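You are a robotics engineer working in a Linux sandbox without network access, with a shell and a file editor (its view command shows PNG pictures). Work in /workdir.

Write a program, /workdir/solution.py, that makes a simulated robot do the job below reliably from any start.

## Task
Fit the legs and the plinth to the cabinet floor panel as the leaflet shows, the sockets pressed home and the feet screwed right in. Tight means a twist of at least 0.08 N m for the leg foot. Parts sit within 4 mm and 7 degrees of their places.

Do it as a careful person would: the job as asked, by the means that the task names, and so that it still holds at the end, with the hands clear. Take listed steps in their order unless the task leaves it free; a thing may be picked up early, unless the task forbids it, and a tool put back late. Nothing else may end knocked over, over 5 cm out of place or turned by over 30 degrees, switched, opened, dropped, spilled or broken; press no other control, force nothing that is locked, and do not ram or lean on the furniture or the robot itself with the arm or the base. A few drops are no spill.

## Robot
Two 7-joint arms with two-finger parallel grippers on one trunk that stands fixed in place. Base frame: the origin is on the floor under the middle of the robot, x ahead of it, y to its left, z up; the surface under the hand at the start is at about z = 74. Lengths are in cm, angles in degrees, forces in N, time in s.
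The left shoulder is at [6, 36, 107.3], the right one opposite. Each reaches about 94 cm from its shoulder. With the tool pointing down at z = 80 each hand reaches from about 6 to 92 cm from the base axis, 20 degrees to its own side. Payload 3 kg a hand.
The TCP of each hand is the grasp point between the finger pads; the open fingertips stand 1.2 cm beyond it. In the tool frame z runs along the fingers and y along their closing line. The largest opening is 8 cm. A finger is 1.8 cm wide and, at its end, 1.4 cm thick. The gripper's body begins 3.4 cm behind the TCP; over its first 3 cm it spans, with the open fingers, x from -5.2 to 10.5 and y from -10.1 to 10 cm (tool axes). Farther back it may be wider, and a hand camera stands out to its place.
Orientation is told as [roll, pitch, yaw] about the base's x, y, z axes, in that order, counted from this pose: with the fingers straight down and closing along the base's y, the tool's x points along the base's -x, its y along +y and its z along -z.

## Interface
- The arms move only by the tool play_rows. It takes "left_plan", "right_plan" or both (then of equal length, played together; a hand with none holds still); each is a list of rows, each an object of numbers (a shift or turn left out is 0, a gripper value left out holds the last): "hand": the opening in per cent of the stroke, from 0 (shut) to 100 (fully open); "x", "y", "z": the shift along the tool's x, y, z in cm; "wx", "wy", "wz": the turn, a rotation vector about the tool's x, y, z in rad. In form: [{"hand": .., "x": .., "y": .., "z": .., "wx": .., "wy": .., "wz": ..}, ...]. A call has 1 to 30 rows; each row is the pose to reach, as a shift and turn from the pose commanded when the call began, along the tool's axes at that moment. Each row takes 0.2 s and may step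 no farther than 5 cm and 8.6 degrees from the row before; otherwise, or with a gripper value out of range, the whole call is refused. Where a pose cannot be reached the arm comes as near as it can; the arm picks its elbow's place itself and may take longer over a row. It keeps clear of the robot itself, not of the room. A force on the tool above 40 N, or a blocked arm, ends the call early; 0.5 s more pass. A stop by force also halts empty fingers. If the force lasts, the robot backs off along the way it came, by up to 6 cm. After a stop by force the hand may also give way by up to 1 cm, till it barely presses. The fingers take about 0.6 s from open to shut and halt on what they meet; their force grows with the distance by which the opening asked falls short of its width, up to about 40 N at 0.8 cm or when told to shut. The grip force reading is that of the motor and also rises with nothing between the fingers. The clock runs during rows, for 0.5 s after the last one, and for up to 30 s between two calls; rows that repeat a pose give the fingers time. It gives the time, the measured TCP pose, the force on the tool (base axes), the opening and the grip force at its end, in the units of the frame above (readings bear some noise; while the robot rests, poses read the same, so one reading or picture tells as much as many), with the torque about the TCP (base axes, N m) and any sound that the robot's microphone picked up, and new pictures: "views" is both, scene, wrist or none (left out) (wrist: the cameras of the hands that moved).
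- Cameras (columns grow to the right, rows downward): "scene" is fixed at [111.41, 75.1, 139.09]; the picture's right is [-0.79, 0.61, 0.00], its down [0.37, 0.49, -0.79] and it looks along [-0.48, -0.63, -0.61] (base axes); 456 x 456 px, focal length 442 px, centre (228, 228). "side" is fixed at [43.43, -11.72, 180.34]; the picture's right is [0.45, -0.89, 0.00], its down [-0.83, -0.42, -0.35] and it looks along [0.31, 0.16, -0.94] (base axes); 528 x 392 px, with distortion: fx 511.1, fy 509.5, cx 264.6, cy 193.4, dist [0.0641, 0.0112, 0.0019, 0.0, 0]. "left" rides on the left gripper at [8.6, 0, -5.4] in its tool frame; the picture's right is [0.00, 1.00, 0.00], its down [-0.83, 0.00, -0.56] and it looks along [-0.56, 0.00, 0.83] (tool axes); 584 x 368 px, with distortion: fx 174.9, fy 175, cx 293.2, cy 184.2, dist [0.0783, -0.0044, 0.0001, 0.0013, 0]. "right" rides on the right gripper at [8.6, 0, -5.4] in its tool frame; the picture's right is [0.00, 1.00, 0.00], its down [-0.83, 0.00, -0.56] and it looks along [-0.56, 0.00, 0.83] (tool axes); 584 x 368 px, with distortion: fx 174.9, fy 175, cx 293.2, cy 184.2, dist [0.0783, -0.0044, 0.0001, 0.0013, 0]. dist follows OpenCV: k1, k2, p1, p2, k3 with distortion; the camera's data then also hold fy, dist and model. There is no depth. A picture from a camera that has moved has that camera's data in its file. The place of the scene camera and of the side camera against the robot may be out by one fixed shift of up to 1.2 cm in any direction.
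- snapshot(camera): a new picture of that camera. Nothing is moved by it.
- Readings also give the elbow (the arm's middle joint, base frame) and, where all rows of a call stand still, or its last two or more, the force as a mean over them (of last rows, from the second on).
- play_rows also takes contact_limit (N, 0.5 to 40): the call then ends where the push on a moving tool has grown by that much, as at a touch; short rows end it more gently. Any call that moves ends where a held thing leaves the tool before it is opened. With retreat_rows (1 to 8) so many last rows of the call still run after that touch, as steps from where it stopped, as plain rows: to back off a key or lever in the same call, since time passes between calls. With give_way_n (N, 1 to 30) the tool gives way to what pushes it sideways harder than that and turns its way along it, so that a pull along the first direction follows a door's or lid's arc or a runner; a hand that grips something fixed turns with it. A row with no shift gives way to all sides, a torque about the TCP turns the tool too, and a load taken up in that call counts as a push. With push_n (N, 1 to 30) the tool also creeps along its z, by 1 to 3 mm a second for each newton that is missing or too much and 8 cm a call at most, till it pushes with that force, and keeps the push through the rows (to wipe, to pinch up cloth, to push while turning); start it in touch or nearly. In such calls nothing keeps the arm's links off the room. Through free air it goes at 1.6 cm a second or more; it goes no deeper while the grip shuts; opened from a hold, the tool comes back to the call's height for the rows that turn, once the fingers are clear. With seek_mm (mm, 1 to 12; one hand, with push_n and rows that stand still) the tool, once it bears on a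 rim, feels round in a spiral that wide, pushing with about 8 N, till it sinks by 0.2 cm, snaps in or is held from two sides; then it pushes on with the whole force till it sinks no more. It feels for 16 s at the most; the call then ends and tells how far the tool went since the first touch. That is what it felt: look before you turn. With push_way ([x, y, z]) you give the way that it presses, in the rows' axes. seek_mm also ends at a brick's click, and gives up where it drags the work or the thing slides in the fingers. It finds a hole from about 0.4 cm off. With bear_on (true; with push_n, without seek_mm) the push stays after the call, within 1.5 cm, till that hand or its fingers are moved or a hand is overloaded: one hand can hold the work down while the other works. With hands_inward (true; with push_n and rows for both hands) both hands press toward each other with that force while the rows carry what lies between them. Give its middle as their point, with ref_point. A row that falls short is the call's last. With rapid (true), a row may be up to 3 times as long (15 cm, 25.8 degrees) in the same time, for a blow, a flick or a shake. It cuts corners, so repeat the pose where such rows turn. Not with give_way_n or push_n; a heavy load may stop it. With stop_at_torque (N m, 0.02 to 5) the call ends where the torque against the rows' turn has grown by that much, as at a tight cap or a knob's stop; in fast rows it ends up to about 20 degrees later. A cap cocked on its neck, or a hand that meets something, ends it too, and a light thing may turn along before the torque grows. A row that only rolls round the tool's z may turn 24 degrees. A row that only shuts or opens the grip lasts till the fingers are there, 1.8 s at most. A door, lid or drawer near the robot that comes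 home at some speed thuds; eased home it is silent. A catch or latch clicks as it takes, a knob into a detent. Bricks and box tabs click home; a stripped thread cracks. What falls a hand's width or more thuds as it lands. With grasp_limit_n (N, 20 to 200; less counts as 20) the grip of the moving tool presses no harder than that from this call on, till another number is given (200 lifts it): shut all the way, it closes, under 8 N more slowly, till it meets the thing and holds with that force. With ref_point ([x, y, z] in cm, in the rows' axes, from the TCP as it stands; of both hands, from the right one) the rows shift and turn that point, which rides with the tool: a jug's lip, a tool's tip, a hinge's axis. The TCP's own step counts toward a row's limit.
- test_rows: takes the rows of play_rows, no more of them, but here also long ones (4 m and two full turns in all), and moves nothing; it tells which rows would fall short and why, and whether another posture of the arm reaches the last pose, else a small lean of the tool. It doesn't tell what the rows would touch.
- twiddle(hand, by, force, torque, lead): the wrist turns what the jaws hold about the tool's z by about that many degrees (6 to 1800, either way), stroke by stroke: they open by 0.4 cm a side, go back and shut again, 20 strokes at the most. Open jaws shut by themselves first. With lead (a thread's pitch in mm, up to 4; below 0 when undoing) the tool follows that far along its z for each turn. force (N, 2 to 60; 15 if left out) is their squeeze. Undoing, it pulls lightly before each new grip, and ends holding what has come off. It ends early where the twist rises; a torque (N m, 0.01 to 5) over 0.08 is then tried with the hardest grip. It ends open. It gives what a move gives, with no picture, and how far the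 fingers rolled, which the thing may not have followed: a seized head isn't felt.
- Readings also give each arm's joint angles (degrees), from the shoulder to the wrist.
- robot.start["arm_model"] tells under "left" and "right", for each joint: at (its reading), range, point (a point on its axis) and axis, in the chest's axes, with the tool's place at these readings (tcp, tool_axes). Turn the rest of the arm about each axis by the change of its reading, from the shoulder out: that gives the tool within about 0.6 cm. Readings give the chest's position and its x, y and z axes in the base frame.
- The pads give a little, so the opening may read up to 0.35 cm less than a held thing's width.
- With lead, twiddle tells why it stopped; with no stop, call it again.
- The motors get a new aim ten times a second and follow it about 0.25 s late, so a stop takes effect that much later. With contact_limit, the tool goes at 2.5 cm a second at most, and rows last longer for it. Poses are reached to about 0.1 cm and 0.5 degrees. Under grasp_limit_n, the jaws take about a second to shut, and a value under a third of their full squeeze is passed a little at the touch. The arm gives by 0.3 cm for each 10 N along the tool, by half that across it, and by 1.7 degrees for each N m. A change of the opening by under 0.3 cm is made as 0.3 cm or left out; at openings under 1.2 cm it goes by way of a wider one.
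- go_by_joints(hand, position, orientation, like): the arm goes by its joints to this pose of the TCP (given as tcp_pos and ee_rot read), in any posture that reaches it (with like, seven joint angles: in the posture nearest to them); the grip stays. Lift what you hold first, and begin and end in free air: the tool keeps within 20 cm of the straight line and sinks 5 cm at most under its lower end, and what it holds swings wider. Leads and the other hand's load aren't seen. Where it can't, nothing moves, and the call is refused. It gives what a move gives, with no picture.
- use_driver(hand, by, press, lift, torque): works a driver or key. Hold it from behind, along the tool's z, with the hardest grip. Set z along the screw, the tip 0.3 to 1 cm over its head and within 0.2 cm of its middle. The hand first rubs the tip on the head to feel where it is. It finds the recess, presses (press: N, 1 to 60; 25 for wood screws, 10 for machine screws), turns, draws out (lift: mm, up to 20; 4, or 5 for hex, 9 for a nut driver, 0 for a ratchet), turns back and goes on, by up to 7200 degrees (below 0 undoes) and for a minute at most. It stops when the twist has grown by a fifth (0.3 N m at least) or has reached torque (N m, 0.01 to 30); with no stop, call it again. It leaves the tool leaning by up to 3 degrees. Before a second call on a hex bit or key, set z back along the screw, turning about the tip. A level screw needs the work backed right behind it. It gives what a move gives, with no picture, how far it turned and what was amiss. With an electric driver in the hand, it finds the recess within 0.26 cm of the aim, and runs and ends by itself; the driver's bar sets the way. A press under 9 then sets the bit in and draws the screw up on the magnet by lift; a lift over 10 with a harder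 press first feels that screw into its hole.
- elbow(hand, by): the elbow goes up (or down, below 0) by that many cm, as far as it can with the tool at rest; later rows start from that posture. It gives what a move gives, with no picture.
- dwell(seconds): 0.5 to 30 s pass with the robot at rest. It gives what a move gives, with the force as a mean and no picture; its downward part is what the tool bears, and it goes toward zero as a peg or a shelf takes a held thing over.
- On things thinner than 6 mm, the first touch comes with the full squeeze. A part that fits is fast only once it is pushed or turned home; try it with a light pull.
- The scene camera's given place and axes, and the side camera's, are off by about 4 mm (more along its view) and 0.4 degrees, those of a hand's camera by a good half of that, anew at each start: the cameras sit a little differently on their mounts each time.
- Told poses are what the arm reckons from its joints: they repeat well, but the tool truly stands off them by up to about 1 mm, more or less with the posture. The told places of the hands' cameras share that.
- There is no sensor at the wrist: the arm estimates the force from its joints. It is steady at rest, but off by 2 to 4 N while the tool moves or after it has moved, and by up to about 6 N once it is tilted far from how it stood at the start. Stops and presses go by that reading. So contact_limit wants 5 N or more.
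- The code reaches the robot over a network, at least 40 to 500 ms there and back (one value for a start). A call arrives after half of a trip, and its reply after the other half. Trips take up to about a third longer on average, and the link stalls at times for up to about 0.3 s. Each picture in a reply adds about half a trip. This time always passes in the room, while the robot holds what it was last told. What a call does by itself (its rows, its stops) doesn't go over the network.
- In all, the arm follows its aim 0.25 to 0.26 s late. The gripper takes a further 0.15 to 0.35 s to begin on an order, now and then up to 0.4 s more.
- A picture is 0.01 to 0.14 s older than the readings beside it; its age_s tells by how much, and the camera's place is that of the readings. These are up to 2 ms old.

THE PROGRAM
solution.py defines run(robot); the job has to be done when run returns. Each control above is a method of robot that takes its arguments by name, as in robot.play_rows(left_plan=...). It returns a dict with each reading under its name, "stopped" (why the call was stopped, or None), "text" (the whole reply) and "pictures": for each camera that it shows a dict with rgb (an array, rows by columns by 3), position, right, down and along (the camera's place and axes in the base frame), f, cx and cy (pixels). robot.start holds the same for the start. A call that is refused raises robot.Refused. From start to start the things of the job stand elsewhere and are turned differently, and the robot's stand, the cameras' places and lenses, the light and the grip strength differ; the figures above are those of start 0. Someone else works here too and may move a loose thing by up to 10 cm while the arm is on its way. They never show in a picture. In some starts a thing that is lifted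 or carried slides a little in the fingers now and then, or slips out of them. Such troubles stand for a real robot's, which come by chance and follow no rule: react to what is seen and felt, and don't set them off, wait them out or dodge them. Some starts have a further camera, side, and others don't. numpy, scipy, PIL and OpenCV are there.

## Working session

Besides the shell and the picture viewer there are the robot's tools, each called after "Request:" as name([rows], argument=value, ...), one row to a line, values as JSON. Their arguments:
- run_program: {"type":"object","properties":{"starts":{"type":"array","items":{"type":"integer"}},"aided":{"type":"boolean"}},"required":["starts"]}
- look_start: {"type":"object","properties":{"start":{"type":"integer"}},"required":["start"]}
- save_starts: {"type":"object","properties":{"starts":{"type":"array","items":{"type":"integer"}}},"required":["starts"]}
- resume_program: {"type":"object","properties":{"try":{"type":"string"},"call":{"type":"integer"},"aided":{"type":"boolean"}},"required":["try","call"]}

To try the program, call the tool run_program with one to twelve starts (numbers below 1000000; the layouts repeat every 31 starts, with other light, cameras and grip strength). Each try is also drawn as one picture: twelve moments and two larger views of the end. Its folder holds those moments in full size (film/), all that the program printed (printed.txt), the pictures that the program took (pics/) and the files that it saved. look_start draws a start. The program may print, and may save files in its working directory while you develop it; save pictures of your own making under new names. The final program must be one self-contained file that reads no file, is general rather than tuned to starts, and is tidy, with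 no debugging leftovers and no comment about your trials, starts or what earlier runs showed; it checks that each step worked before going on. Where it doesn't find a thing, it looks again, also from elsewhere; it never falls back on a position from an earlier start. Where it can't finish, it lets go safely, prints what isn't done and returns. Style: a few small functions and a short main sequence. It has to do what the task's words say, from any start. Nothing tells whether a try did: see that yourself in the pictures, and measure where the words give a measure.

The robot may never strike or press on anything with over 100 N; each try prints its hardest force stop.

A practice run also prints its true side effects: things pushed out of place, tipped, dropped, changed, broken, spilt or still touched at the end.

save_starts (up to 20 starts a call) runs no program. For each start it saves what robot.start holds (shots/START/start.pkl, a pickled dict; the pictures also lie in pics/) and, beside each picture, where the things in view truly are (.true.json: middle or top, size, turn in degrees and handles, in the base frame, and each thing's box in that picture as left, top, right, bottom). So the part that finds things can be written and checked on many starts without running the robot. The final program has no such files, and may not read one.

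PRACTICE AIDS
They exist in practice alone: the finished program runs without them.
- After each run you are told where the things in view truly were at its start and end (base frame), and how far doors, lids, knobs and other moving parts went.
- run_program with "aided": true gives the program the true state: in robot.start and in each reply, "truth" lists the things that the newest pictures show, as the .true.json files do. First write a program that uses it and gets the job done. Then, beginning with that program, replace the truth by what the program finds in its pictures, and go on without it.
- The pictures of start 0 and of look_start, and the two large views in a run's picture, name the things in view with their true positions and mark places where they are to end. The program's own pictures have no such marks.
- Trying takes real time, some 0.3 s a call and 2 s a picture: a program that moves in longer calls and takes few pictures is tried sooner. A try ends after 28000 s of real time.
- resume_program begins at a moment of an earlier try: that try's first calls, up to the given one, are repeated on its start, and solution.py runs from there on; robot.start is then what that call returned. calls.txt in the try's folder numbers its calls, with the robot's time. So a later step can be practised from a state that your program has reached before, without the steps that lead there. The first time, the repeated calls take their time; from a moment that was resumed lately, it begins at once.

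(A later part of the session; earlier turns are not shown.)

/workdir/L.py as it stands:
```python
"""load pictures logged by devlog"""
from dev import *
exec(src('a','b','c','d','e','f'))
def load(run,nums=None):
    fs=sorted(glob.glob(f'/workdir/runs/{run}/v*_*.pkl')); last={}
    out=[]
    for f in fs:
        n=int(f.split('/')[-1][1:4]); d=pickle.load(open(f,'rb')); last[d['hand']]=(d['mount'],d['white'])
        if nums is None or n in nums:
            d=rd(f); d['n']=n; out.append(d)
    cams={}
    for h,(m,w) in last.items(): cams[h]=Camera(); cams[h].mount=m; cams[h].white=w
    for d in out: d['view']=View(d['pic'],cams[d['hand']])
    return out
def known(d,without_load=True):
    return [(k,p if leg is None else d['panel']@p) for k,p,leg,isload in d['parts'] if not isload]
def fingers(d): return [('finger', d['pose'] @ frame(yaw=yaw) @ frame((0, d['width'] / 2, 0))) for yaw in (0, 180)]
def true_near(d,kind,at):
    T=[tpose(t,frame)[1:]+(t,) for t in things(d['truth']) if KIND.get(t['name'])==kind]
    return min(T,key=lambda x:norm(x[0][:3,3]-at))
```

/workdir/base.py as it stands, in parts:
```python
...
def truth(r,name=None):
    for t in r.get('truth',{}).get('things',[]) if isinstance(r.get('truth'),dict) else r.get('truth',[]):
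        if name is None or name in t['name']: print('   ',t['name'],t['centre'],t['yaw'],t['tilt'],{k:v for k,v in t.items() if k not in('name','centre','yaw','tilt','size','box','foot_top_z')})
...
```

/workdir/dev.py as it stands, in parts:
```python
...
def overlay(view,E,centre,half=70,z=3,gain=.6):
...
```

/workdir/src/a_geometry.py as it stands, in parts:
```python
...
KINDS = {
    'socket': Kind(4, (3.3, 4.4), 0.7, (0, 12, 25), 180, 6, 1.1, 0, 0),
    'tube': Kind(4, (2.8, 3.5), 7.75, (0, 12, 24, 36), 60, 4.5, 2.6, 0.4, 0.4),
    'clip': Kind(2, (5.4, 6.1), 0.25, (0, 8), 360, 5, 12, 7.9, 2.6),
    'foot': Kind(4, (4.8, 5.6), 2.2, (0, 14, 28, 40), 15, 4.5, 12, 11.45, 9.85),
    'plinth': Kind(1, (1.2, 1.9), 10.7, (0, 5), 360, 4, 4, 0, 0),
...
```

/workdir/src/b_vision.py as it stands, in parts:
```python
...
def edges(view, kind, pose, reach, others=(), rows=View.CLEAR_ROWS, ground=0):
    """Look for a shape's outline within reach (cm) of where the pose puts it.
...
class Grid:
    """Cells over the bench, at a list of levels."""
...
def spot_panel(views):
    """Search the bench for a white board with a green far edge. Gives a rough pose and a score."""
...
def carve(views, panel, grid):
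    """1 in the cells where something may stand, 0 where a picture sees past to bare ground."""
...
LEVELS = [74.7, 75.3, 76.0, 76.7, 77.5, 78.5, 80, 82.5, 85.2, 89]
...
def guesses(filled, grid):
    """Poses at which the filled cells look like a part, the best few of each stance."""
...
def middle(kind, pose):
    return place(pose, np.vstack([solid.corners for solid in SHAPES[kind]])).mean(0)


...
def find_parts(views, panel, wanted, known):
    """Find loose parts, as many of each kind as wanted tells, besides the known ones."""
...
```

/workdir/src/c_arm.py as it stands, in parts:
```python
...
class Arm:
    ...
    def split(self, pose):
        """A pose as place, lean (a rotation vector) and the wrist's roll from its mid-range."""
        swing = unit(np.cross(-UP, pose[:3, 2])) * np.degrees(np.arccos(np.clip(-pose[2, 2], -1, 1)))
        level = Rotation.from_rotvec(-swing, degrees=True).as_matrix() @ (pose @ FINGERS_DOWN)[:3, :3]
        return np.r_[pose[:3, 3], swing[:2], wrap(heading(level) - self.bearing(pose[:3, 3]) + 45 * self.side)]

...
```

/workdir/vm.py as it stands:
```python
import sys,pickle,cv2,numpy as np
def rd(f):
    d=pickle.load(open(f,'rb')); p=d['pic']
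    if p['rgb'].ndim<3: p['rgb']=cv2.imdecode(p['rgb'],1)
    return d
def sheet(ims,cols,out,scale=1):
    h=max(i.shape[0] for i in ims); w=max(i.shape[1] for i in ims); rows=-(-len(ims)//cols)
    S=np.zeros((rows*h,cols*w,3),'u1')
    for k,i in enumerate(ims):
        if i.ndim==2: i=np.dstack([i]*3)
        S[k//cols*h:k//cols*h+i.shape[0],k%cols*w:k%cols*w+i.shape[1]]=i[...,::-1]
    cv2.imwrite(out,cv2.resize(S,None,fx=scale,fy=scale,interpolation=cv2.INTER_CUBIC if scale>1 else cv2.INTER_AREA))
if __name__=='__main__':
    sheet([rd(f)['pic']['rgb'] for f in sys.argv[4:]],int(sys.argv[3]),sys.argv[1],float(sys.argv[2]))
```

View /workdir/runs/021_start12/film.png

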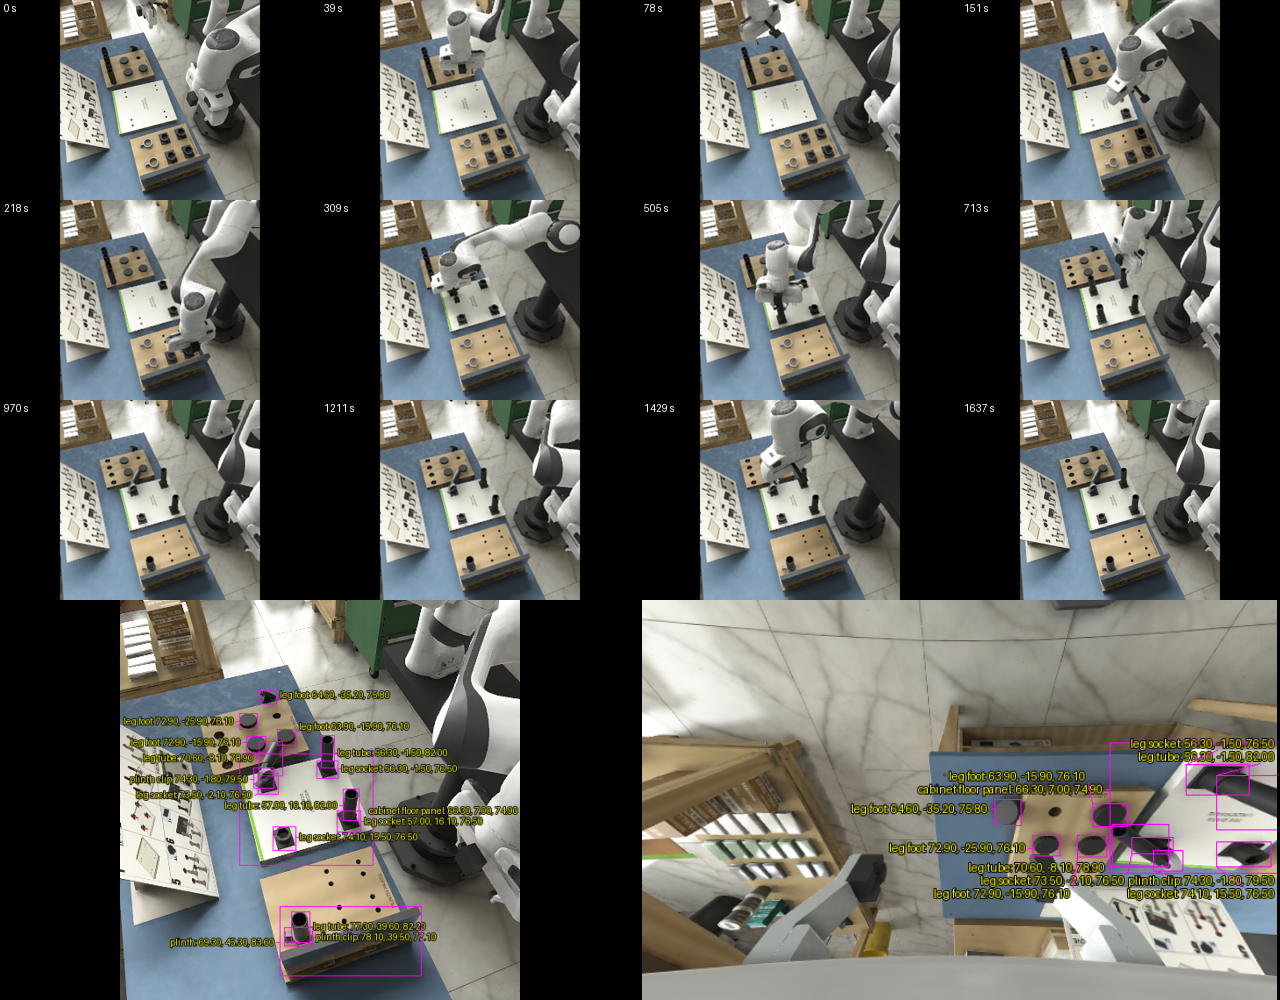

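```bash
cd /workdir && sed -n 150,218p runs/021_start12/log.txt | cut -c1-280
```

```text
698s #262 sink h2.16 off[0.12 0.09]
700s #263     press {'push_n': 6, 'stop_at_torque': 0.15} [56.45, -1.36, 86.1] F [1.3, -1.1, -2.2] w 3.09 row 9 (right hand): the torque grew by the 
704s #265     go {'contact_limit': 8} [56.47, -1.36, 85.17] F [3.0, -3.1, -0.3] w 3.09 row 3 (right hand): dF; the commanded pose 
705s #266 sink h0.33 off[0.13 0.08]
708s #267     press {'push_n': 12} [56.49, -1.38, 85.16] F [0.3, -5.0, 11.4] w 3.09  
711s #269     grip {} [56.42, -1.44, 85.02] F [2.2, -1.3, -1.7] w 4.51  
713s #271 follow_panel v60 q0.93 err[ 0.01 -0.05  0.  ] yaw-0.0 lean0.0/0
713s #271 sits v60 tube q0.98 d[ 0.01 -0.03  0.03] 0.2 err[ 0.12 -0.03  0.03] yaw0.2 lean0.0/0
713s #271 inspect tube 3 tube[56.3 -1.5 82. ]y-152t0 socket[56.4 -1.4 76.5]y-92t0
713s #271 next_move clip [75.19 29.06 76.39] -> leg 1 left tilt 0 cost 0.5
724s #275 sight v61 moved 0.29 err[-0.12  0.31 -0.01] yaw-0.3 lean0.0/0
728s #277 sight v62 moved 0.28 err[-0.1   0.6  -0.01] yaw0.8 lean0.0/0
735s #280     grip {} [76.02, 29.64, 77.89] F [1.1, -2.6, 0.0] w 5.75  
741s #283 check_load v63 clip q0.48 w5.75 err[ 0.06  0.57 -0.04] yaw-0.4 lean0.1/0
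741s #283 follow_panel v63 q0.89 err[-0.06  0.01  0.  ] yaw-0.0 lean0.0/0
747s #286     go {'contact_limit': 8} [74.47, -2.03, 89.28] F [0.9, -1.5, -0.2] w 5.75 row 5 (left hand): dF; the commanded pose  
749s #287     go {'contact_limit': 8} [74.49, -2.04, 89.27] F [1.7, -1.3, -0.6] w 5.75 row 3 (left hand): dF; the commanded pose  
749s #287 sink h11.97 off[ 0.05 -0.09]
766s #288     press {'push_n': 8, 'seek_mm': 4} [74.48, -1.99, 89.25] F [1.5, -0.7, 7.4] w 5.75  {'the left tool went since the first touch': [-0.03, 0.06, 0.0]}
766s #288 feel_way h11.95
768s #289     go {'contact_limit': 8} [74.57, -2.08, 89.08] F [2.7, -1.5, -0.8] w 5.75 row 3 (left hand): dF; the commanded pose  
770s #290     go {'contact_limit': 8} [74.46, -1.99, 88.94] F [1.4, -1.3, -0.4] w 5.75 row 3 (left hand): dF; the commanded pose  
772s #291     go {'contact_limit': 8} [74.47, -2.0, 88.93] F [1.9, -1.1, -0.9] w 5.75 row 3 (left hand): dF; the commanded pose  
772s #291 sink h11.63 off[ 0.03 -0.05]
775s #294 check_load v64 clip q0.28 w5.75 err[0.01 0.59 0.  ] yaw-0.5 lean0.1/9
775s #294 follow_panel v64 q0.93 err[-0.06  0.07  0.  ] yaw-0.1 lean0.0/0
782s #297     go {'contact_limit': 8} [74.44, -1.88, 88.79] F [1.6, -0.7, -1.0] w 5.75 row 6 (left hand): dF; the commanded pose  
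784s #298     go {'contact_limit': 8} [74.45, -1.98, 88.4] F [2.3, -1.3, -0.8] w 5.75 row 3 (left hand): dF; the commanded pose  
786s #299     go {'contact_limit': 8} [74.45, -1.97, 88.39] F [2.0, -1.4, 0.4] w 5.75 row 2 (left hand): dF; the commanded pose  
786s #299 sink h11.09 off[ 0.02 -0.03]
787s #300     go {'contact_limit': 8} [74.41, -1.95, 88.38] F [1.3, -0.7, -0.3] w 5.75 row 3 (left hand): dF; the commanded pose  
787s #300 sink h11.08 off[-0.02 -0.01]
791s #303 check_load v65 clip q0.25 w5.75 err[ 0.06  0.65 -0.13] yaw0.1 lean0.4/11
791s #303 follow_panel v65 q0.93 err[-0.08  0.12  0.  ] yaw-0.1 lean0.0/0
798s #306 sink h10.50 off[ 0.04 -0.05]
800s #307 sink h7.91 off[0.05 0.01]
802s #308     grip {} [74.4, -1.95, 85.23] F [0.6, -1.0, 0.6] w 7.16  
804s #310 follow_panel v66 q0.82 err[-0.04  0.07  0.  ] yaw-0.2 lean0.0/0
804s #310 sits v66 clip q0.23 d[ 0.01 -0.   -0.  ] 0.2 err[-0.3  -0.74 -0.6 ] yaw-111.9 lean0.0/95
804s #310 inspect clip 1 clip[74.7 -1.3 79.7]y20t95 socket[73.5 -2.1 76.5]y88t0
804s #310 next_move clip [75.51 38.3  76.27] -> leg 0 left tilt 0 cost 2.2
812s #313 sight v67 moved 0.10 err[-0.1   0.18 -0.13] yaw-0.7 lean0.0/0
816s #315 sight v68 moved 0.05 err[-0.1   0.25 -0.13] yaw0.3 lean0.0/0
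824s #318     grip {} [76.28, 38.3, 77.74] F [1.6, -1.5, 0.1] w 5.75  
828s #321 check_load v69 clip q0.84 w5.75 err[ 0.    0.25 -0.16] yaw-0.1 lean0.2/0
828s #321 follow_panel v69 q0.88 err[-0.03  0.18  0.  ] yaw0.1 lean0.0/0
835s #324 sink h10.80 off[-0.02 -0.05]
837s #325     go {'contact_limit': 8} [75.06, 15.65, 87.97] F [0.7, -1.1, -1.0] w 5.75 row 3 (left hand): dF; the commanded pose  
837s #325 sink h10.73 off[ 0.04 -0.07]
841s #328 check_load v70 clip q0.75 w5.75 err[-0.04  0.21 -0.03] yaw0.2 lean0.3/0
841s #328 follow_panel v70 q0.88 err[-0.03  0.21  0.  ] yaw0.3 lean0.0/0
848s #331     go {'contact_limit': 8} [75.09, 15.78, 88.47] F [1.5, -2.0, -0.4] w 5.75 row 6 (left hand): dF; the commanded pose  
850s #332     go {'contact_limit': 8} [75.01, 15.76, 88.41] F [1.2, -1.8, -0.1] w 5.75 row 2 (left hand): dF; the commanded pose  
850s #332 sink h11.21 off[ 0.   -0.04]
867s #333     press {'push_n': 8, 'seek_mm': 4} [75.1, 15.81, 88.18] F [1.8, -2.9, 9.0] w 5.75  {'the left tool went since the first touch': [0.05, 0.05, -0.23]}
867s #333 feel_way h10.98
869s #334     go {'contact_limit': 8} [75.17, 15.86, 88.1] F [1.9, -1.1, 0.7] w 5.75 row 3 (left hand): dF; the commanded pose  
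869s #334 sink h10.90 off[0.16 0.06]
873s #337 check_load v71 clip q0.58 w5.75 err[-0.03  0.21 -0.12] yaw0.1 lean0.1/3
873s #337 follow_panel v71 q0.88 err[0.02 0.18 0.  ] yaw0.2 lean0.0/0
880s #340 sink h10.93 off[0.15 0.06]
882s #341     go {'contact_limit': 8} [75.12, 15.85, 88.12] F [3.9, -2.0, 1.7] w 5.75 row 3 (left hand): dF; the commanded pose  
882s #341 sink h10.93 off[0.15 0.09]
884s #342 UPSET a clip did not go into its place put_on <- fit_parts <- assemble
889s #344     go {} [76.87, 38.45, 87.48] F [1.2, -1.6, -1.6] w 5.78 row 8 (left hand): F passed its limit at 4 
889s #344 UPSET the left hand was stopped on its way must_go <- travel <- put_back
891s #345     grip {} [76.9, 38.45, 87.62] F [0.9, -1.3, -0.5] w 7.17  
908s #352 follow_panel v73 q0.93 err[-0.03  0.1   0.  ] yaw0.1 lean0.0/0
908s #352 refind_panel err[-0.03  0.1   0.  ] yaw0.1 lean0.0/0
```

```bash
cd /workdir && cat > u7.py <<'E'
"""overlay of true pose edges for a kind in given views: kind run:n ..."""
from L import *
ims=[];k=sys.argv[1]
for a in sys.argv[2:]:
    run,n=a.split(':'); d=load(run,[int(n)])[0]; v=d['view']
    T,t=true_near(d,k,d['pose'][:3,3])
    E=edges(v,k,T,.3,[x for x in known(d) if norm((x[1]-T)[:3,3])>1]+fingers(d),rows=330)
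    ims.append(overlay(v,[E],middle(k,T),half=55,z=4)); ims.append(overlay(v,[],middle(k,T),half=55,z=4))
sheet(ims,4,'o.png',.85)
E
python3 u7.py clip 021_start12:61 021_start12:62 021_start12:63 021_start12:67 021_start12:68 021_start12:69
```

```text
(no output)
```

View /workdir/o.png

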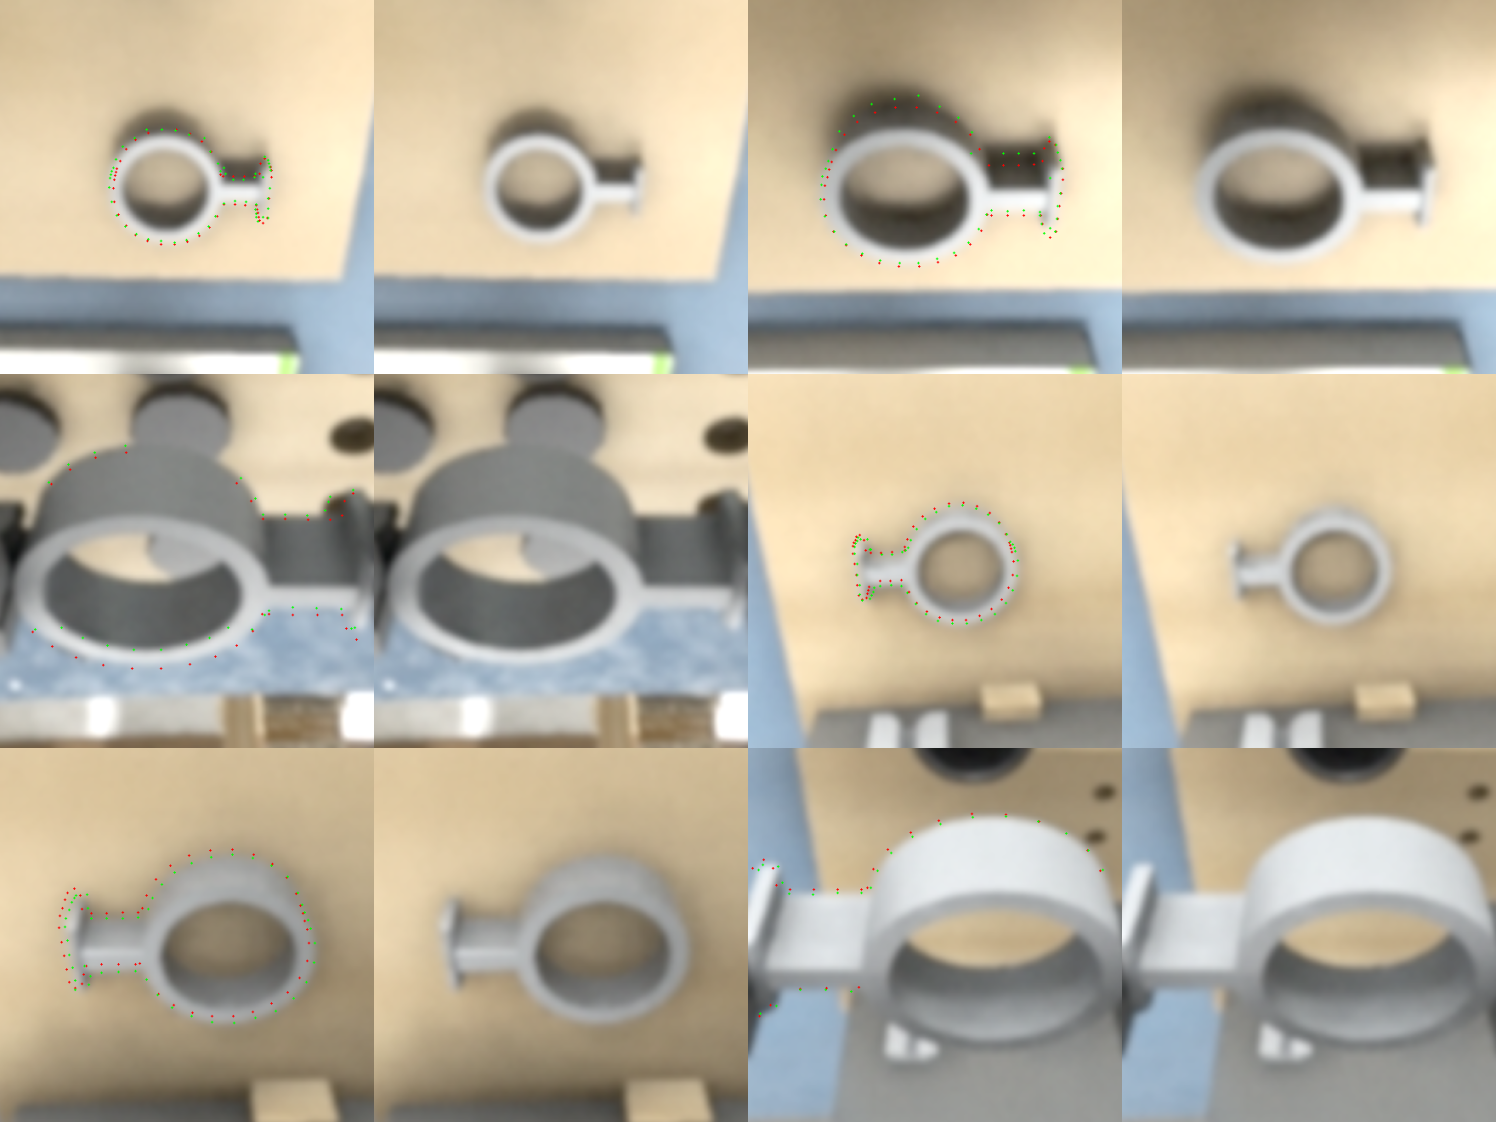

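```bash
cd /workdir && cat > tt.py <<'E'
"""truth near a spot: run x y radius from to"""
import sys,re,ast,numpy as np
run,x,y,r,a,b=sys.argv[1],*map(float,sys.argv[2:7])
for l in open(f'/workdir/runs/{run}/truth.txt'):
    n,t,rest=l.split(' ',2)
    if a<=int(n)<=b:
        print(n,t,[(k,c,yw,ti) for k,c,yw,ti in ast.literal_eval(rest) if k and np.hypot(c[0]-x,c[1]-y)<r])
E
python3 tt.py 021_start12 74.5 15.7 3 300 345; python3 tt.py 021_start12 73.5 -2 5 275 312; grep -h -A14 "next_move clip" runs/021_start{5,9,14,7}/log.txt | grep -E "sight|check_load|sink|feel|sits" | cut -c1-120
```

```text
300 787.4 [('tube', [74.2, 15.5, 82.0], -92.0, 0), ('socket', [74.2, 15.5, 76.5], 88.0, 0)]
301 789.4 [('tube', [74.2, 15.5, 82.0], -92.0, 0), ('socket', [74.2, 15.5, 76.5], 88.0, 0)]
302 790.9 [('tube', [74.2, 15.5, 82.0], -92.0, 0), ('socket', [74.2, 15.5, 76.5], 88.0, 0)]
303 790.9 [('tube', [74.2, 15.5, 82.0], -92.0, 0), ('socket', [74.2, 15.5, 76.5], 88.0, 0)]
304 793.3 [('tube', [74.2, 15.5, 82.0], -92.0, 0), ('socket', [74.2, 15.5, 76.5], 88.0, 0)]
305 795.8 [('tube', [74.2, 15.5, 82.0], -92.0, 0), ('socket', [74.2, 15.5, 76.5], 88.0, 0)]
306 798.0 [('tube', [74.2, 15.5, 82.0], -92.0, 0), ('socket', [74.2, 15.5, 76.5], 88.0, 0)]
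307 800.5 [('tube', [74.2, 15.5, 82.0], -92.0, 0), ('socket', [74.2, 15.5, 76.5], 88.0, 0)]
308 802.3 [('tube', [74.2, 15.5, 82.0], -92.0, 0), ('socket', [74.2, 15.5, 76.5], 88.0, 0)]
309 804.5 [('tube', [74.2, 15.5, 82.0], -92.0, 0), ('socket', [74.2, 15.5, 76.5], 88.0, 0)]
310 804.5 [('tube', [74.2, 15.5, 82.0], -92.0, 0), ('socket', [74.2, 15.5, 76.5], 88.0, 0)]
311 810.4 [('tube', [74.2, 15.5, 82.0], -92.0, 0), ('socket', [74.2, 15.5, 76.5], 88.0, 0)]
312 812.5 [('tube', [74.2, 15.5, 82.0], -92.0, 0), ('socket', [74.2, 15.5, 76.5], 88.0, 0)]
313 812.5 [('tube', [74.2, 15.5, 82.0], -92.0, 0), ('socket', [74.2, 15.5, 76.5], 88.0, 0)]
314 815.9 [('tube', [74.2, 15.5, 82.0], -92.0, 0), ('socket', [74.2, 15.5, 76.5], 88.0, 0)]
315 815.9 [('tube', [74.2, 15.5, 82.0], -92.0, 0), ('socket', [74.2, 15.5, 76.5], 88.0, 0)]
316 818.2 [('tube', [74.2, 15.5, 82.0], -92.0, 0), ('socket', [74.2, 15.5, 76.5], 88.0, 0)]
317 821.2 [('tube', [74.2, 15.5, 82.0], -92.0, 0), ('socket', [74.2, 15.5, 76.5], 88.0, 0)]
318 823.6 [('tube', [74.2, 15.5, 82.0], -92.0, 0), ('socket', [74.2, 15.5, 76.5], 88.0, 0)]
319 825.6 [('tube', [74.2, 15.5, 82.0], -92.0, 0), ('socket', [74.2, 15.5, 76.5], 88.0, 0)]
320 828.5 [('tube', [74.2, 15.5, 82.0], -92.0, 0), ('clip', [75.0, 15.3, 93.5], -92.0, 0), ('socket', [74.2, 15.5, 76.5], 88.0, 0)]
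321 828.5 [('tube', [74.2, 15.5, 82.0], -92.0, 0), ('clip', [75.0, 15.3, 93.6], -92.0, 0), ('socket', [74.2, 15.5, 76.5], 88.0, 0)]
322 831.0 [('tube', [74.2, 15.5, 82.0], -92.0, 0), ('clip', [75.1, 15.5, 91.6], -92.0, 1), ('socket', [74.2, 15.5, 76.5], 88.0, 0)]
323 833.2 [('tube', [74.2, 15.5, 82.0], -92.0, 0), ('clip', [75.0, 15.3, 89.2], -92.0, 0), ('socket', [74.2, 15.5, 76.5], 88.0, 0)]
324 835.4 [('tube', [74.2, 15.5, 82.0], -92.0, 0), ('clip', [75.0, 15.4, 87.4], -92.0, 0), ('socket', [74.2, 15.5, 76.5], 88.0, 0)]
325 837.0 [('tube', [74.2, 15.5, 82.0], -92.0, 0), ('clip', [75.1, 15.4, 87.3], -92.0, 0), ('socket', [74.2, 15.5, 76.5], 88.0, 0)]
326 839.3 [('tube', [74.2, 15.5, 86.3], -92.0, 1), ('clip', [75.0, 15.4, 91.6], -92.0, 1), ('socket', [74.2, 15.5, 76.5], 88.0, 0)]
327 840.7 [('tube', [75.0, 15.9, 88.0], -91.0, 10), ('clip', [75.0, 15.4, 93.5], -92.0, 0), ('socket', [74.2, 15.5, 76.5], 88.0, 0)]
328 840.7 [('tube', [75.1, 16.0, 88.0], -91.0, 12), ('clip', [75.0, 15.4, 93.5], -92.0, 0), ('socket', [74.2, 15.5, 76.5], 88.0, 0)]
329 843.2 [('tube', [75.4, 16.3, 86.0], -91.0, 14), ('clip', [75.1, 15.7, 91.6], -92.0, 0), ('socket', [74.2, 15.5, 76.5], 88.0, 0)]
330 845.6 [('tube', [75.5, 16.2, 83.6], -90.0, 18), ('clip', [75.0, 15.4, 89.2], -92.0, 0), ('socket', [74.2, 15.5, 76.5], 88.0, 0)]
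331 848.0 [('tube', [75.8, 16.4, 82.3], -91.0, 19), ('clip', [75.1, 15.5, 87.8], -92.0, 1), ('socket', [74.2, 15.5, 76.5], 88.0, 0)]
332 849.6 [('tube', [75.7, 16.4, 82.3], -91.0, 20), ('clip', [75.0, 15.5, 87.8], -92.0, 0), ('socket', [74.2, 15.5, 76.5], 88.0, 0)]
333 867.3 [('tube', [75.7, 16.4, 82.3], -90.0, 20), ('clip', [75.1, 15.5, 87.5], -91.0, 3), ('socket', [74.1, 15.5, 76.5], 88.0, 0)]
334 869.0 [('tube', [75.7, 16.5, 82.3], -90.0, 19), ('clip', [75.2, 15.6, 87.5], -92.0, 3), ('socket', [74.1, 15.5, 76.5], 88.0, 0)]
335 871.2 [('tube', [75.3, 16.4, 86.3], -90.0, 18), ('clip', [74.9, 15.5, 91.6], -92.0, 2), ('socket', [74.1, 15.5, 76.5], 88.0, 0)]
336 872.8 [('tube', [75.4, 16.5, 88.3], -91.0, 18), ('clip', [75.0, 15.6, 93.5], -92.0, 3), ('socket', [74.1, 15.5, 76.5], 88.0, 0)]
337 872.8 [('tube', [75.4, 16.5, 88.3], -91.0, 18), ('clip', [75.0, 15.6, 93.6], -92.0, 3), ('socket', [74.1, 15.5, 76.5], 88.0, 0)]
338 875.1 [('tube', [75.4, 16.4, 86.4], -91.0, 18), ('clip', [75.0, 15.5, 91.6], -92.0, 3), ('socket', [74.1, 15.5, 76.5], 88.0, 0)]
339 877.5 [('tube', [75.4, 16.4, 83.9], -91.0, 18), ('clip', [75.0, 15.5, 89.2], -92.0, 3), ('socket', [74.1, 15.5, 76.5], 88.0, 0)]
340 879.9 [('tube', [75.7, 16.5, 82.3], -90.0, 19), ('clip', [75.1, 15.5, 87.5], -92.0, 3), ('socket', [74.1, 15.5, 76.5], 88.0, 0)]
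341 881.5 [('tube', [75.7, 16.5, 82.3], -90.0, 19), ('clip', [75.1, 15.6, 87.5], -92.0, 3), ('socket', [74.1, 15.5, 76.5], 88.0, 0)]
342 883.7 [('tube', [75.3, 16.4, 86.3], -91.0, 18), ('clip', [74.9, 15.4, 91.5], -92.0, 2), ('socket', [74.1, 15.5, 76.5], 88.0, 0)]
343 886.3 [('socket', [74.1, 15.5, 76.5], 88.0, 0)]
344 888.8 [('socket', [74.1, 15.5, 76.5], 88.0, 0)]
345 890.7 [('socket', [74.1, 15.5, 76.5], 88.0, 0)]
275 724.3 [('tube', [73.6, -2.1, 82.0], -91.0, 0), ('socket', [73.5, -2.1, 76.6], 88.0, 0)]
276 727.7 [('tube', [73.6, -2.1, 82.0], -91.0, 0), ('socket', [73.5, -2.1, 76.6], 88.0, 0)]
277 727.7 [('tube', [73.6, -2.1, 82.0], -91.0, 0), ('socket', [73.5, -2.1, 76.6], 88.0, 0)]
278 729.9 [('tube', [73.6, -2.1, 82.0], -91.0, 0), ('socket', [73.5, -2.1, 76.6], 88.0, 0)]
279 733.0 [('tube', [73.6, -2.1, 82.0], -91.0, 0), ('socket', [73.5, -2.1, 76.6], 88.0, 0)]
280 735.3 [('tube', [73.6, -2.1, 82.0], -91.0, 0), ('socket', [73.5, -2.1, 76.6], 88.0, 0)]
281 737.3 [('tube', [73.6, -2.1, 82.0], -91.0, 0), ('socket', [73.5, -2.1, 76.6], 88.0, 0)]
282 740.6 [('tube', [73.6, -2.1, 82.0], -91.0, 0), ('clip', [74.4, -2.8, 93.5], -93.0, 0), ('socket', [73.5, -2.1, 76.6], 88.0, 0)]
283 740.6 [('tube', [73.6, -2.1, 82.0], -91.0, 0), ('clip', [74.4, -2.8, 93.5], -92.0, 0), ('socket', [73.5, -2.1, 76.6], 88.0, 0)]
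284 742.9 [('tube', [73.6, -2.1, 82.0], -91.0, 0), ('clip', [74.4, -2.5, 91.5], -92.0, 0), ('socket', [73.5, -2.1, 76.6], 88.0, 0)]
285 745.1 [('tube', [73.6, -2.1, 82.0], -91.0, 0), ('clip', [74.4, -2.7, 89.2], -92.0, 0), ('socket', [73.5, -2.1, 76.6], 88.0, 0)]
286 747.1 [('tube', [73.6, -2.1, 82.0], -92.0, 0), ('clip', [74.4, -2.7, 88.5], -92.0, 0), ('socket', [73.5, -2.1, 76.6], 88.0, 0)]
287 748.7 [('tube', [73.6, -2.1, 82.0], -92.0, 0), ('clip', [74.5, -2.7, 88.5], -92.0, 0), ('socket', [73.5, -2.1, 76.6], 88.0, 0)]
288 766.3 [('tube', [73.6, -2.1, 82.0], -91.0, 1), ('clip', [74.5, -2.6, 88.5], -91.0, 1), ('socket', [73.5, -2.1, 76.5], 88.0, 0)]
289 768.0 [('tube', [73.6, -2.1, 82.0], -91.0, 0), ('clip', [74.5, -2.7, 88.4], -92.0, 9), ('socket', [73.5, -2.1, 76.5], 88.0, 0)]
290 769.8 [('tube', [73.5, -2.1, 82.0], -91.0, 0), ('clip', [74.4, -2.6, 88.2], -92.0, 9), ('socket', [73.5, -2.1, 76.5], 88.0, 0)]
291 771.5 [('tube', [73.5, -2.2, 82.0], -91.0, 0), ('clip', [74.4, -2.6, 88.2], -92.0, 9), ('socket', [73.5, -2.1, 76.5], 88.0, 0)]
292 773.5 [('tube', [73.5, -2.1, 82.0], -91.0, 0), ('clip', [74.3, -2.5, 91.5], -92.0, 9), ('socket', [73.5, -2.1, 76.5], 88.0, 0)]
293 775.1 [('tube', [73.5, -2.1, 82.0], -91.0, 0), ('clip', [74.4, -2.7, 93.7], -92.0, 9), ('socket', [73.5, -2.1, 76.5], 88.0, 0)]
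294 775.1 [('tube', [73.5, -2.1, 82.0], -91.0, 0), ('clip', [74.4, -2.7, 93.6], -92.0, 9), ('socket', [73.5, -2.1, 76.5], 88.0, 0)]
295 777.5 [('tube', [73.5, -2.1, 82.0], -91.0, 0), ('clip', [74.4, -2.5, 91.5], -92.0, 9), ('socket', [73.5, -2.1, 76.5], 88.0, 0)]
296 779.7 [('tube', [73.5, -2.1, 82.0], -91.0, 0), ('clip', [74.4, -2.6, 89.2], -92.0, 9), ('socket', [73.5, -2.1, 76.5], 88.0, 0)]
297 782.0 [('tube', [73.6, -2.2, 82.4], -92.0, 2), ('clip', [74.4, -2.5, 88.1], -92.0, 10), ('socket', [73.5, -2.1, 76.5], 88.0, 0)]
298 784.0 [('tube', [73.6, -2.3, 82.0], -92.0, 2), ('clip', [74.4, -2.6, 87.7], -92.0, 10), ('socket', [73.5, -2.1, 76.5], 88.0, 0)]
299 785.7 [('tube', [73.6, -2.3, 82.0], -92.0, 2), ('clip', [74.4, -2.6, 87.7], -92.0, 10), ('socket', [73.5, -2.1, 76.5], 88.0, 0)]
300 787.4 [('tube', [73.5, -2.3, 82.0], -92.0, 2), ('clip', [74.4, -2.6, 87.7], -92.0, 10), ('socket', [73.5, -2.1, 76.5], 88.0, 0)]
301 789.4 [('clip', [74.4, -2.6, 91.6], -92.0, 10), ('socket', [73.5, -2.1, 76.5], 88.0, 0)]
302 790.9 [('clip', [74.3, -2.6, 93.4], -92.0, 11), ('socket', [73.5, -2.1, 76.5], 88.0, 0)]
303 790.9 [('clip', [74.3, -2.7, 93.5], -92.0, 11), ('socket', [73.5, -2.1, 76.5], 88.0, 0)]
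304 793.3 [('clip', [74.3, -2.6, 91.7], -92.0, 10), ('socket', [73.5, -2.1, 76.5], 88.0, 0)]
305 795.8 [('clip', [74.4, -2.5, 89.1], -92.0, 11), ('socket', [73.5, -2.1, 76.5], 88.0, 0)]
306 798.0 [('clip', [74.4, -2.6, 87.1], -92.0, 11), ('socket', [73.5, -2.1, 76.5], 88.0, 0)]
307 800.5 [('clip', [74.4, -2.6, 84.5], -92.0, 11), ('socket', [73.5, -2.1, 76.5], 88.0, 0)]
308 802.3 [('clip', [74.7, -1.3, 79.7], 20.0, 95), ('socket', [73.5, -2.1, 76.5], 88.0, 0)]
309 804.5 [('clip', [74.7, -1.3, 79.7], 20.0, 95), ('socket', [73.5, -2.1, 76.5], 88.0, 0)]
310 804.5 [('clip', [74.7, -1.3, 79.7], 20.0, 95), ('socket', [73.5, -2.1, 76.5], 88.0, 0)]
311 810.4 [('clip', [74.7, -1.3, 79.7], 20.0, 95), ('socket', [73.5, -2.1, 76.5], 88.0, 0)]
312 812.5 [('clip', [74.7, -1.3, 79.7], 20.0, 95), ('socket', [73.5, -2.1, 76.5], 88.0, 0)]
568s #249 sight v62 moved 0.12 err[0.   0.15 0.04] yaw-0.7 lean0.0/0
571s #251 sight v63 moved 0.06 err[0.03 0.2  0.05] yaw-0.7 lean0.0/0
583s #257 check_load v64 clip q0.69 w5.75 err[0.01 0.2  0.11] yaw-0.6 lean0.0/0
590s #260 sink h10.53 off[-0.03 -0.07]
592s #261 sink h7.91 off[-0.03 -0.05]
595s #264 sits v65 clip q0.87 d[-0.01  0.01  0.01] -0.2 err[-0.04  0.1   0.01] yaw1.3 lean0.0/0
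602s #267 sight v66 moved 0.03 err[ 0.05  0.02 -0.02] yaw1.1 lean0.0/0
606s #269 sight v67 moved 0.04 err[ 0.06  0.05 -0.02] yaw1.2 lean0.0/0
617s #275 check_load v68 clip q0.85 w5.75 err[ 0.01  0.08 -0.02] yaw0.3 lean0.3/0
623s #278 sink h10.41 off[ 0.03 -0.08]
626s #279 sink h7.93 off[ 0.03 -0.05]
629s #282 sits v69 clip q0.68 d[-0.02  0.    0.02] -0.5 err[-0.01  0.07  0.03] yaw0.0 lean0.0/0
635s #284 sight v70 moved 0.10 err[-0.03  0.15  0.07] yaw-0.0 lean0.0/0
638s #286 sight v71 moved 0.05 err[0.01 0.19 0.07] yaw-0.0 lean0.0/0
768s #292 sight v80 moved 0.35 err[ 0.05  0.41 -0.08] yaw-0.9 lean0.0/0
771s #294 sight v81 moved 0.12 err[ 0.11  0.34 -0.08] yaw1.6 lean0.0/0
784s #300 check_load v82 clip q0.44 w5.78 err[-0.02  0.28 -0.03] yaw1.8 lean0.3/0
791s #303 sink h10.50 off[-0.01  0.01]
795s #305 sink h7.89 off[-0.02  0.  ]
799s #308 sits v83 clip q0.94 d[-0.03 -0.01  0.02] -2.0 err[ 0.1  -0.02  0.02] yaw0.9 lean0.0/0
807s #311 sight v84 moved 0.14 err[ 0.02 -0.02 -0.05] yaw0.1 lean0.0/0
811s #313 sight v85 moved 0.04 err[ 0.06 -0.03 -0.04] yaw0.1 lean0.0/0
823s #319 check_load v86 clip q0.86 w5.76 err[-0.02 -0.05 -0.05] yaw-0.3 lean0.3/0
830s #322 sink h10.50 off[-0.04  0.02]
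838s #326 sink h7.85 off[-0.1   0.11]
842s #329 sits v87 clip q0.75 d[-0.03 -0.01 -0.03] -0.6 err[ 0.09 -0.02 -0.03] yaw-1.9 lean0.0/0
509s #241 sight v61 moved 0.24 err[0.11 0.11 0.  ] yaw-0.4 lean0.0/0
512s #243 sight v62 moved 0.06 err[0.13 0.06 0.  ] yaw0.0 lean0.0/0
523s #249 check_load v63 clip q0.74 w5.76 err[0.02 0.11 0.12] yaw-0.6 lean0.3/1
529s #252 sink h10.54 off[ 0.01 -0.06]
531s #253 sink h7.88 off[-0.03 -0.02]
534s #256 sits v64 clip q0.97 d[-0.04  0.    0.02] -1.3 err[ 0.11 -0.05  0.02] yaw0.0 lean0.0/0
542s #259 sight v65 moved 0.05 err[ 0.06  0.   -0.07] yaw-0.7 lean0.0/0
544s #261 sight v66 moved 0.03 err[ 0.09  0.01 -0.07] yaw0.5 lean0.0/0
555s #267 check_load v67 clip q0.78 w5.76 err[-0.02  0.13 -0.08] yaw0.6 lean0.3/0
561s #270 sink h10.49 off[-0.   -0.08]
563s #271 sink h7.92 off[-0.   -0.11]
566s #274 sits v68 clip q0.77 d[ 0.01 -0.01 -0.01] -0.8 err[ 0.09 -0.06 -0.01] yaw-0.3 lean0.0/0
572s #276 sight v69 moved 0.15 err[ 0.08 -0.06  0.05] yaw0.0 lean0.0/0
575s #278 sight v70 moved 0.03 err[ 0.06 -0.04  0.05] yaw0.0 lean0.0/0
522s #238 sight v61 moved 0.27 err[-0.11  0.35 -0.  ] yaw0.3 lean0.0/0
525s #240 sight v62 moved 0.08 err[-0.06  0.45 -0.  ] yaw2.9 lean0.0/0
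537s #246 check_load v63 clip q0.37 w5.76 err[-0.    0.51 -0.1 ] yaw1.9 lean0.2/0
544s #250 sink h10.49 off[-0.06  0.07]
548s #252 sink h8.92 off[0.05 0.13]
551s #255 sits v64 clip q0.97 d[ 0.01  0.01 -0.  ] 1.0 err[-0.1  -0.01 -0.  ] yaw0.9 lean0.0/0
558s #258 sight v65 moved 0.15 err[ 0.02  0.03 -0.01] yaw0.2 lean0.0/0
561s #260 sight v66 moved 0.04 err[ 0.06  0.05 -0.01] yaw0.8 lean0.0/0
573s #266 check_load v67 clip q0.94 w5.76 err[ 0.02  0.11 -0.07] yaw0.8 lean0.2/1
579s #269 sink h10.51 off[-0.04  0.01]
581s #270 sink h7.92 off[-0.04  0.09]
584s #273 sits v68 clip q0.71 d[-0.02  0.01  0.01] 1.0 err[-0.01  0.08  0.01] yaw-1.8 lean0.0/0
591s #275 sight v69 moved 0.05 err[-0.01 -0.02  0.01] yaw-0.0 lean0.0/0
594s #277 sight v70 moved 0.05 err[-0.05 -0.06  0.  ] yaw0.0 lean0.0/0
```

```bash
cd /workdir && cat > m1.py <<'E'
from L import *
import resource,tracemalloc
rss=lambda:resource.getrusage(resource.RUSAGE_SELF).ru_maxrss//1024
print('import',rss())
ds=load('021_start13',range(1,18)); print('views',rss())
views=[d['view'] for d in ds]; panel=ds[-1]['panel']
tracemalloc.start()
def T(n): print(n,rss(),[x//2**20 for x in tracemalloc.get_traced_memory()]); tracemalloc.reset_peak()
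spot_panel(views[:9]); T('spot')
grid=Grid(.3,LEVELS); f=carve(views,panel,grid); T('carve')
g=list(guesses(f,grid)); T('guess')
t0=time.time(); F=find_parts(views,panel,{k:KINDS[k].count for k in KINDS},[]); T('find'); print(time.time()-t0)
print([(k,middle(k,p).round(1)) for k,p in F])
print([(k,s.round(2),middle(k,p).round(1)) for k,p,s in g])
E
python3 m1.py; cat u5.py
```

```text
import 88
views 200
spot 205 [0, 7]
carve 329 [22, 127]
guess 329 [22, 81]
find 360 [22, 149]
19.09013342857361
[('foot', array([ 71.8, -34.1,  76.4])), ('foot', array([ 73.2, -19.2,  76.5])), ('foot', array([63.8, -9.4, 76.6])), ('socket', array([71.1, 39.1, 77. ])), ('socket', array([63.2, 40.5, 77. ])), ('foot', array([72.8, -9.3, 76.6])), ('tube', array([ 82.6, -17.1,  81.6])), ('tube', array([ 82.7, -23.1,  81.7])), ('socket', array([72.6, 48. , 77. ])), ('socket', array([64.7, 49.3, 76.9])), ('tube', array([82.4, -5.1, 81.7])), ('tube', array([ 82.5, -11. ,  81.6])), ('clip', array([81.2, 46.5, 77.1]))]
[('socket', np.float32(0.84), array([ 71.7, -34. ,  77. ])), ('socket', np.float32(0.68), array([72.6, 47.9, 77. ])), ('socket', np.float32(0.63), array([64.8, 49.4, 77. ])), ('socket', np.float32(0.62), array([ 72.9, -19. ,  77. ])), ('socket', np.float32(0.57), array([71.1, 39.2, 77. ])), ('socket', np.float32(0.56), array([63.3, 40.7, 77. ])), ('socket', np.float32(0.54), array([93.9, 34.7, 77. ])), ('tube', np.float32(0.64), array([ 82.8, -23.5,  81.6])), ('tube', np.float32(0.51), array([82.2, -5.2, 81.6])), ('tube', np.float32(0.5), array([ 82.5, -17.2,  81.6])), ('tube', np.float32(0.39), array([ 82.8, -11.2,  81.6])), ('tube', np.float32(0.29), array([64.8, 57.2, 81.6])), ('foot', np.float32(0.96), array([ 71.7, -34. ,  76.6])), ('foot', np.float32(0.72), array([ 72.9, -19.3,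  76.6])), ('foot', np.float32(0.59), array([72.9, 47.9, 76.6])), ('foot', np.float32(0.58), array([63.9, -9.4, 76.6])), ('foot', np.float32(0.58), array([73.2, -9.1, 76.6])), ('foot', np.float32(0.52), array([65.1, 49.4, 76.6])), ('foot', np.float32(0.44), array([71.4, 38.9, 76.6])), ('clip', np.float32(0.61), array([ 72.9, -18.8,  77.1])), ('clip', np.float32(0.61), array([81.2, 46.4, 77.1])), ('clip', np.float32(0.5), array([ 71.7, -34.5,  77.1])), ('clip', np.float32(0.5), array([73.4, -9.4, 77.1])), ('clip', np.float32(0.5), array([65.1, 48.9, 77.1])), ('clip', np.float32(0.47), array([63.9, -8.9, 77.1])), ('clip', np.float32(0.44), array([ 97.6, -48.1,  77.1])), ('plinth', np.float32(0.32), array([54.1, 14.6, 80.9])), ('plinth', np.float32(0.28), array([53.2, 38. , 80.9])), ('plinth', np.float32(0.26), array([53.8, 49.7, 80.9])), ('plinth', np.float32(0.25), array([ 53.5, -23.5,  80.9])), ('plinth', np.float32(0.23), array([ 53.5, -20.5,  80.9])), ('plinth', np.float32(0.22), array([54.1, 11.6, 80.9])), ('plinth', np.float32(0.21), array([53.8, 26.3, 80.9])), ('foot', np.float32(0.9), array([ 72. , -34.3,  76.2])), ('foot', np.float32(0.52), array([ 89.7, -48.1,  76.2])), ('foot', np.float32(0.51), array([72. , 48.2, 76.2])), ('foot', np.float32(0.51), array([94.2, 35.6, 76.2])), ('foot', np.float32(0.5), array([ 98.4, -48.4,  76.2])), ('foot', np.float32(0.47), array([52.2, 67.7, 76.2])), ('foot', np.float32(0.43), array([ 87.3, -52.6,  76.2]))]
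from L import *
class B(Bench):
    def __init__(s): s.arms=[]; s.parts=[]
ims=[]
for run in sys.argv[1:]:
    ds=load(run,range(1,19)); b=B(); b.panel=ds[-1]['panel']; V=[d['view'] for d in ds[:17]]; t0=time.time()
    found=find_parts(V,b.panel,b.missing(),[]); b.parts=[Part(*x) for x in found]; t1=time.time(); b.map_ground(V)
    print(run,len(found),[k for k,p in found if k=='plinth'],t1-t0,time.time()-t1)
    ims.append(np.uint8(np.clip((b.heights(0)-73)*10,0,255))[::-1,::-1])
sheet(ims,2,'o.png')
```

```bash
cd /workdir && python3 u7.py socket 021_start10:22 021_start10:18 021_start19:22 021_start3:22; cp o.png o1.png; python3 vm.py o2.png 0.8 3 runs/021_start13/v01[0-7]*.pkl runs/021_start10/v022*.pkl
```

```text
(no output)
```

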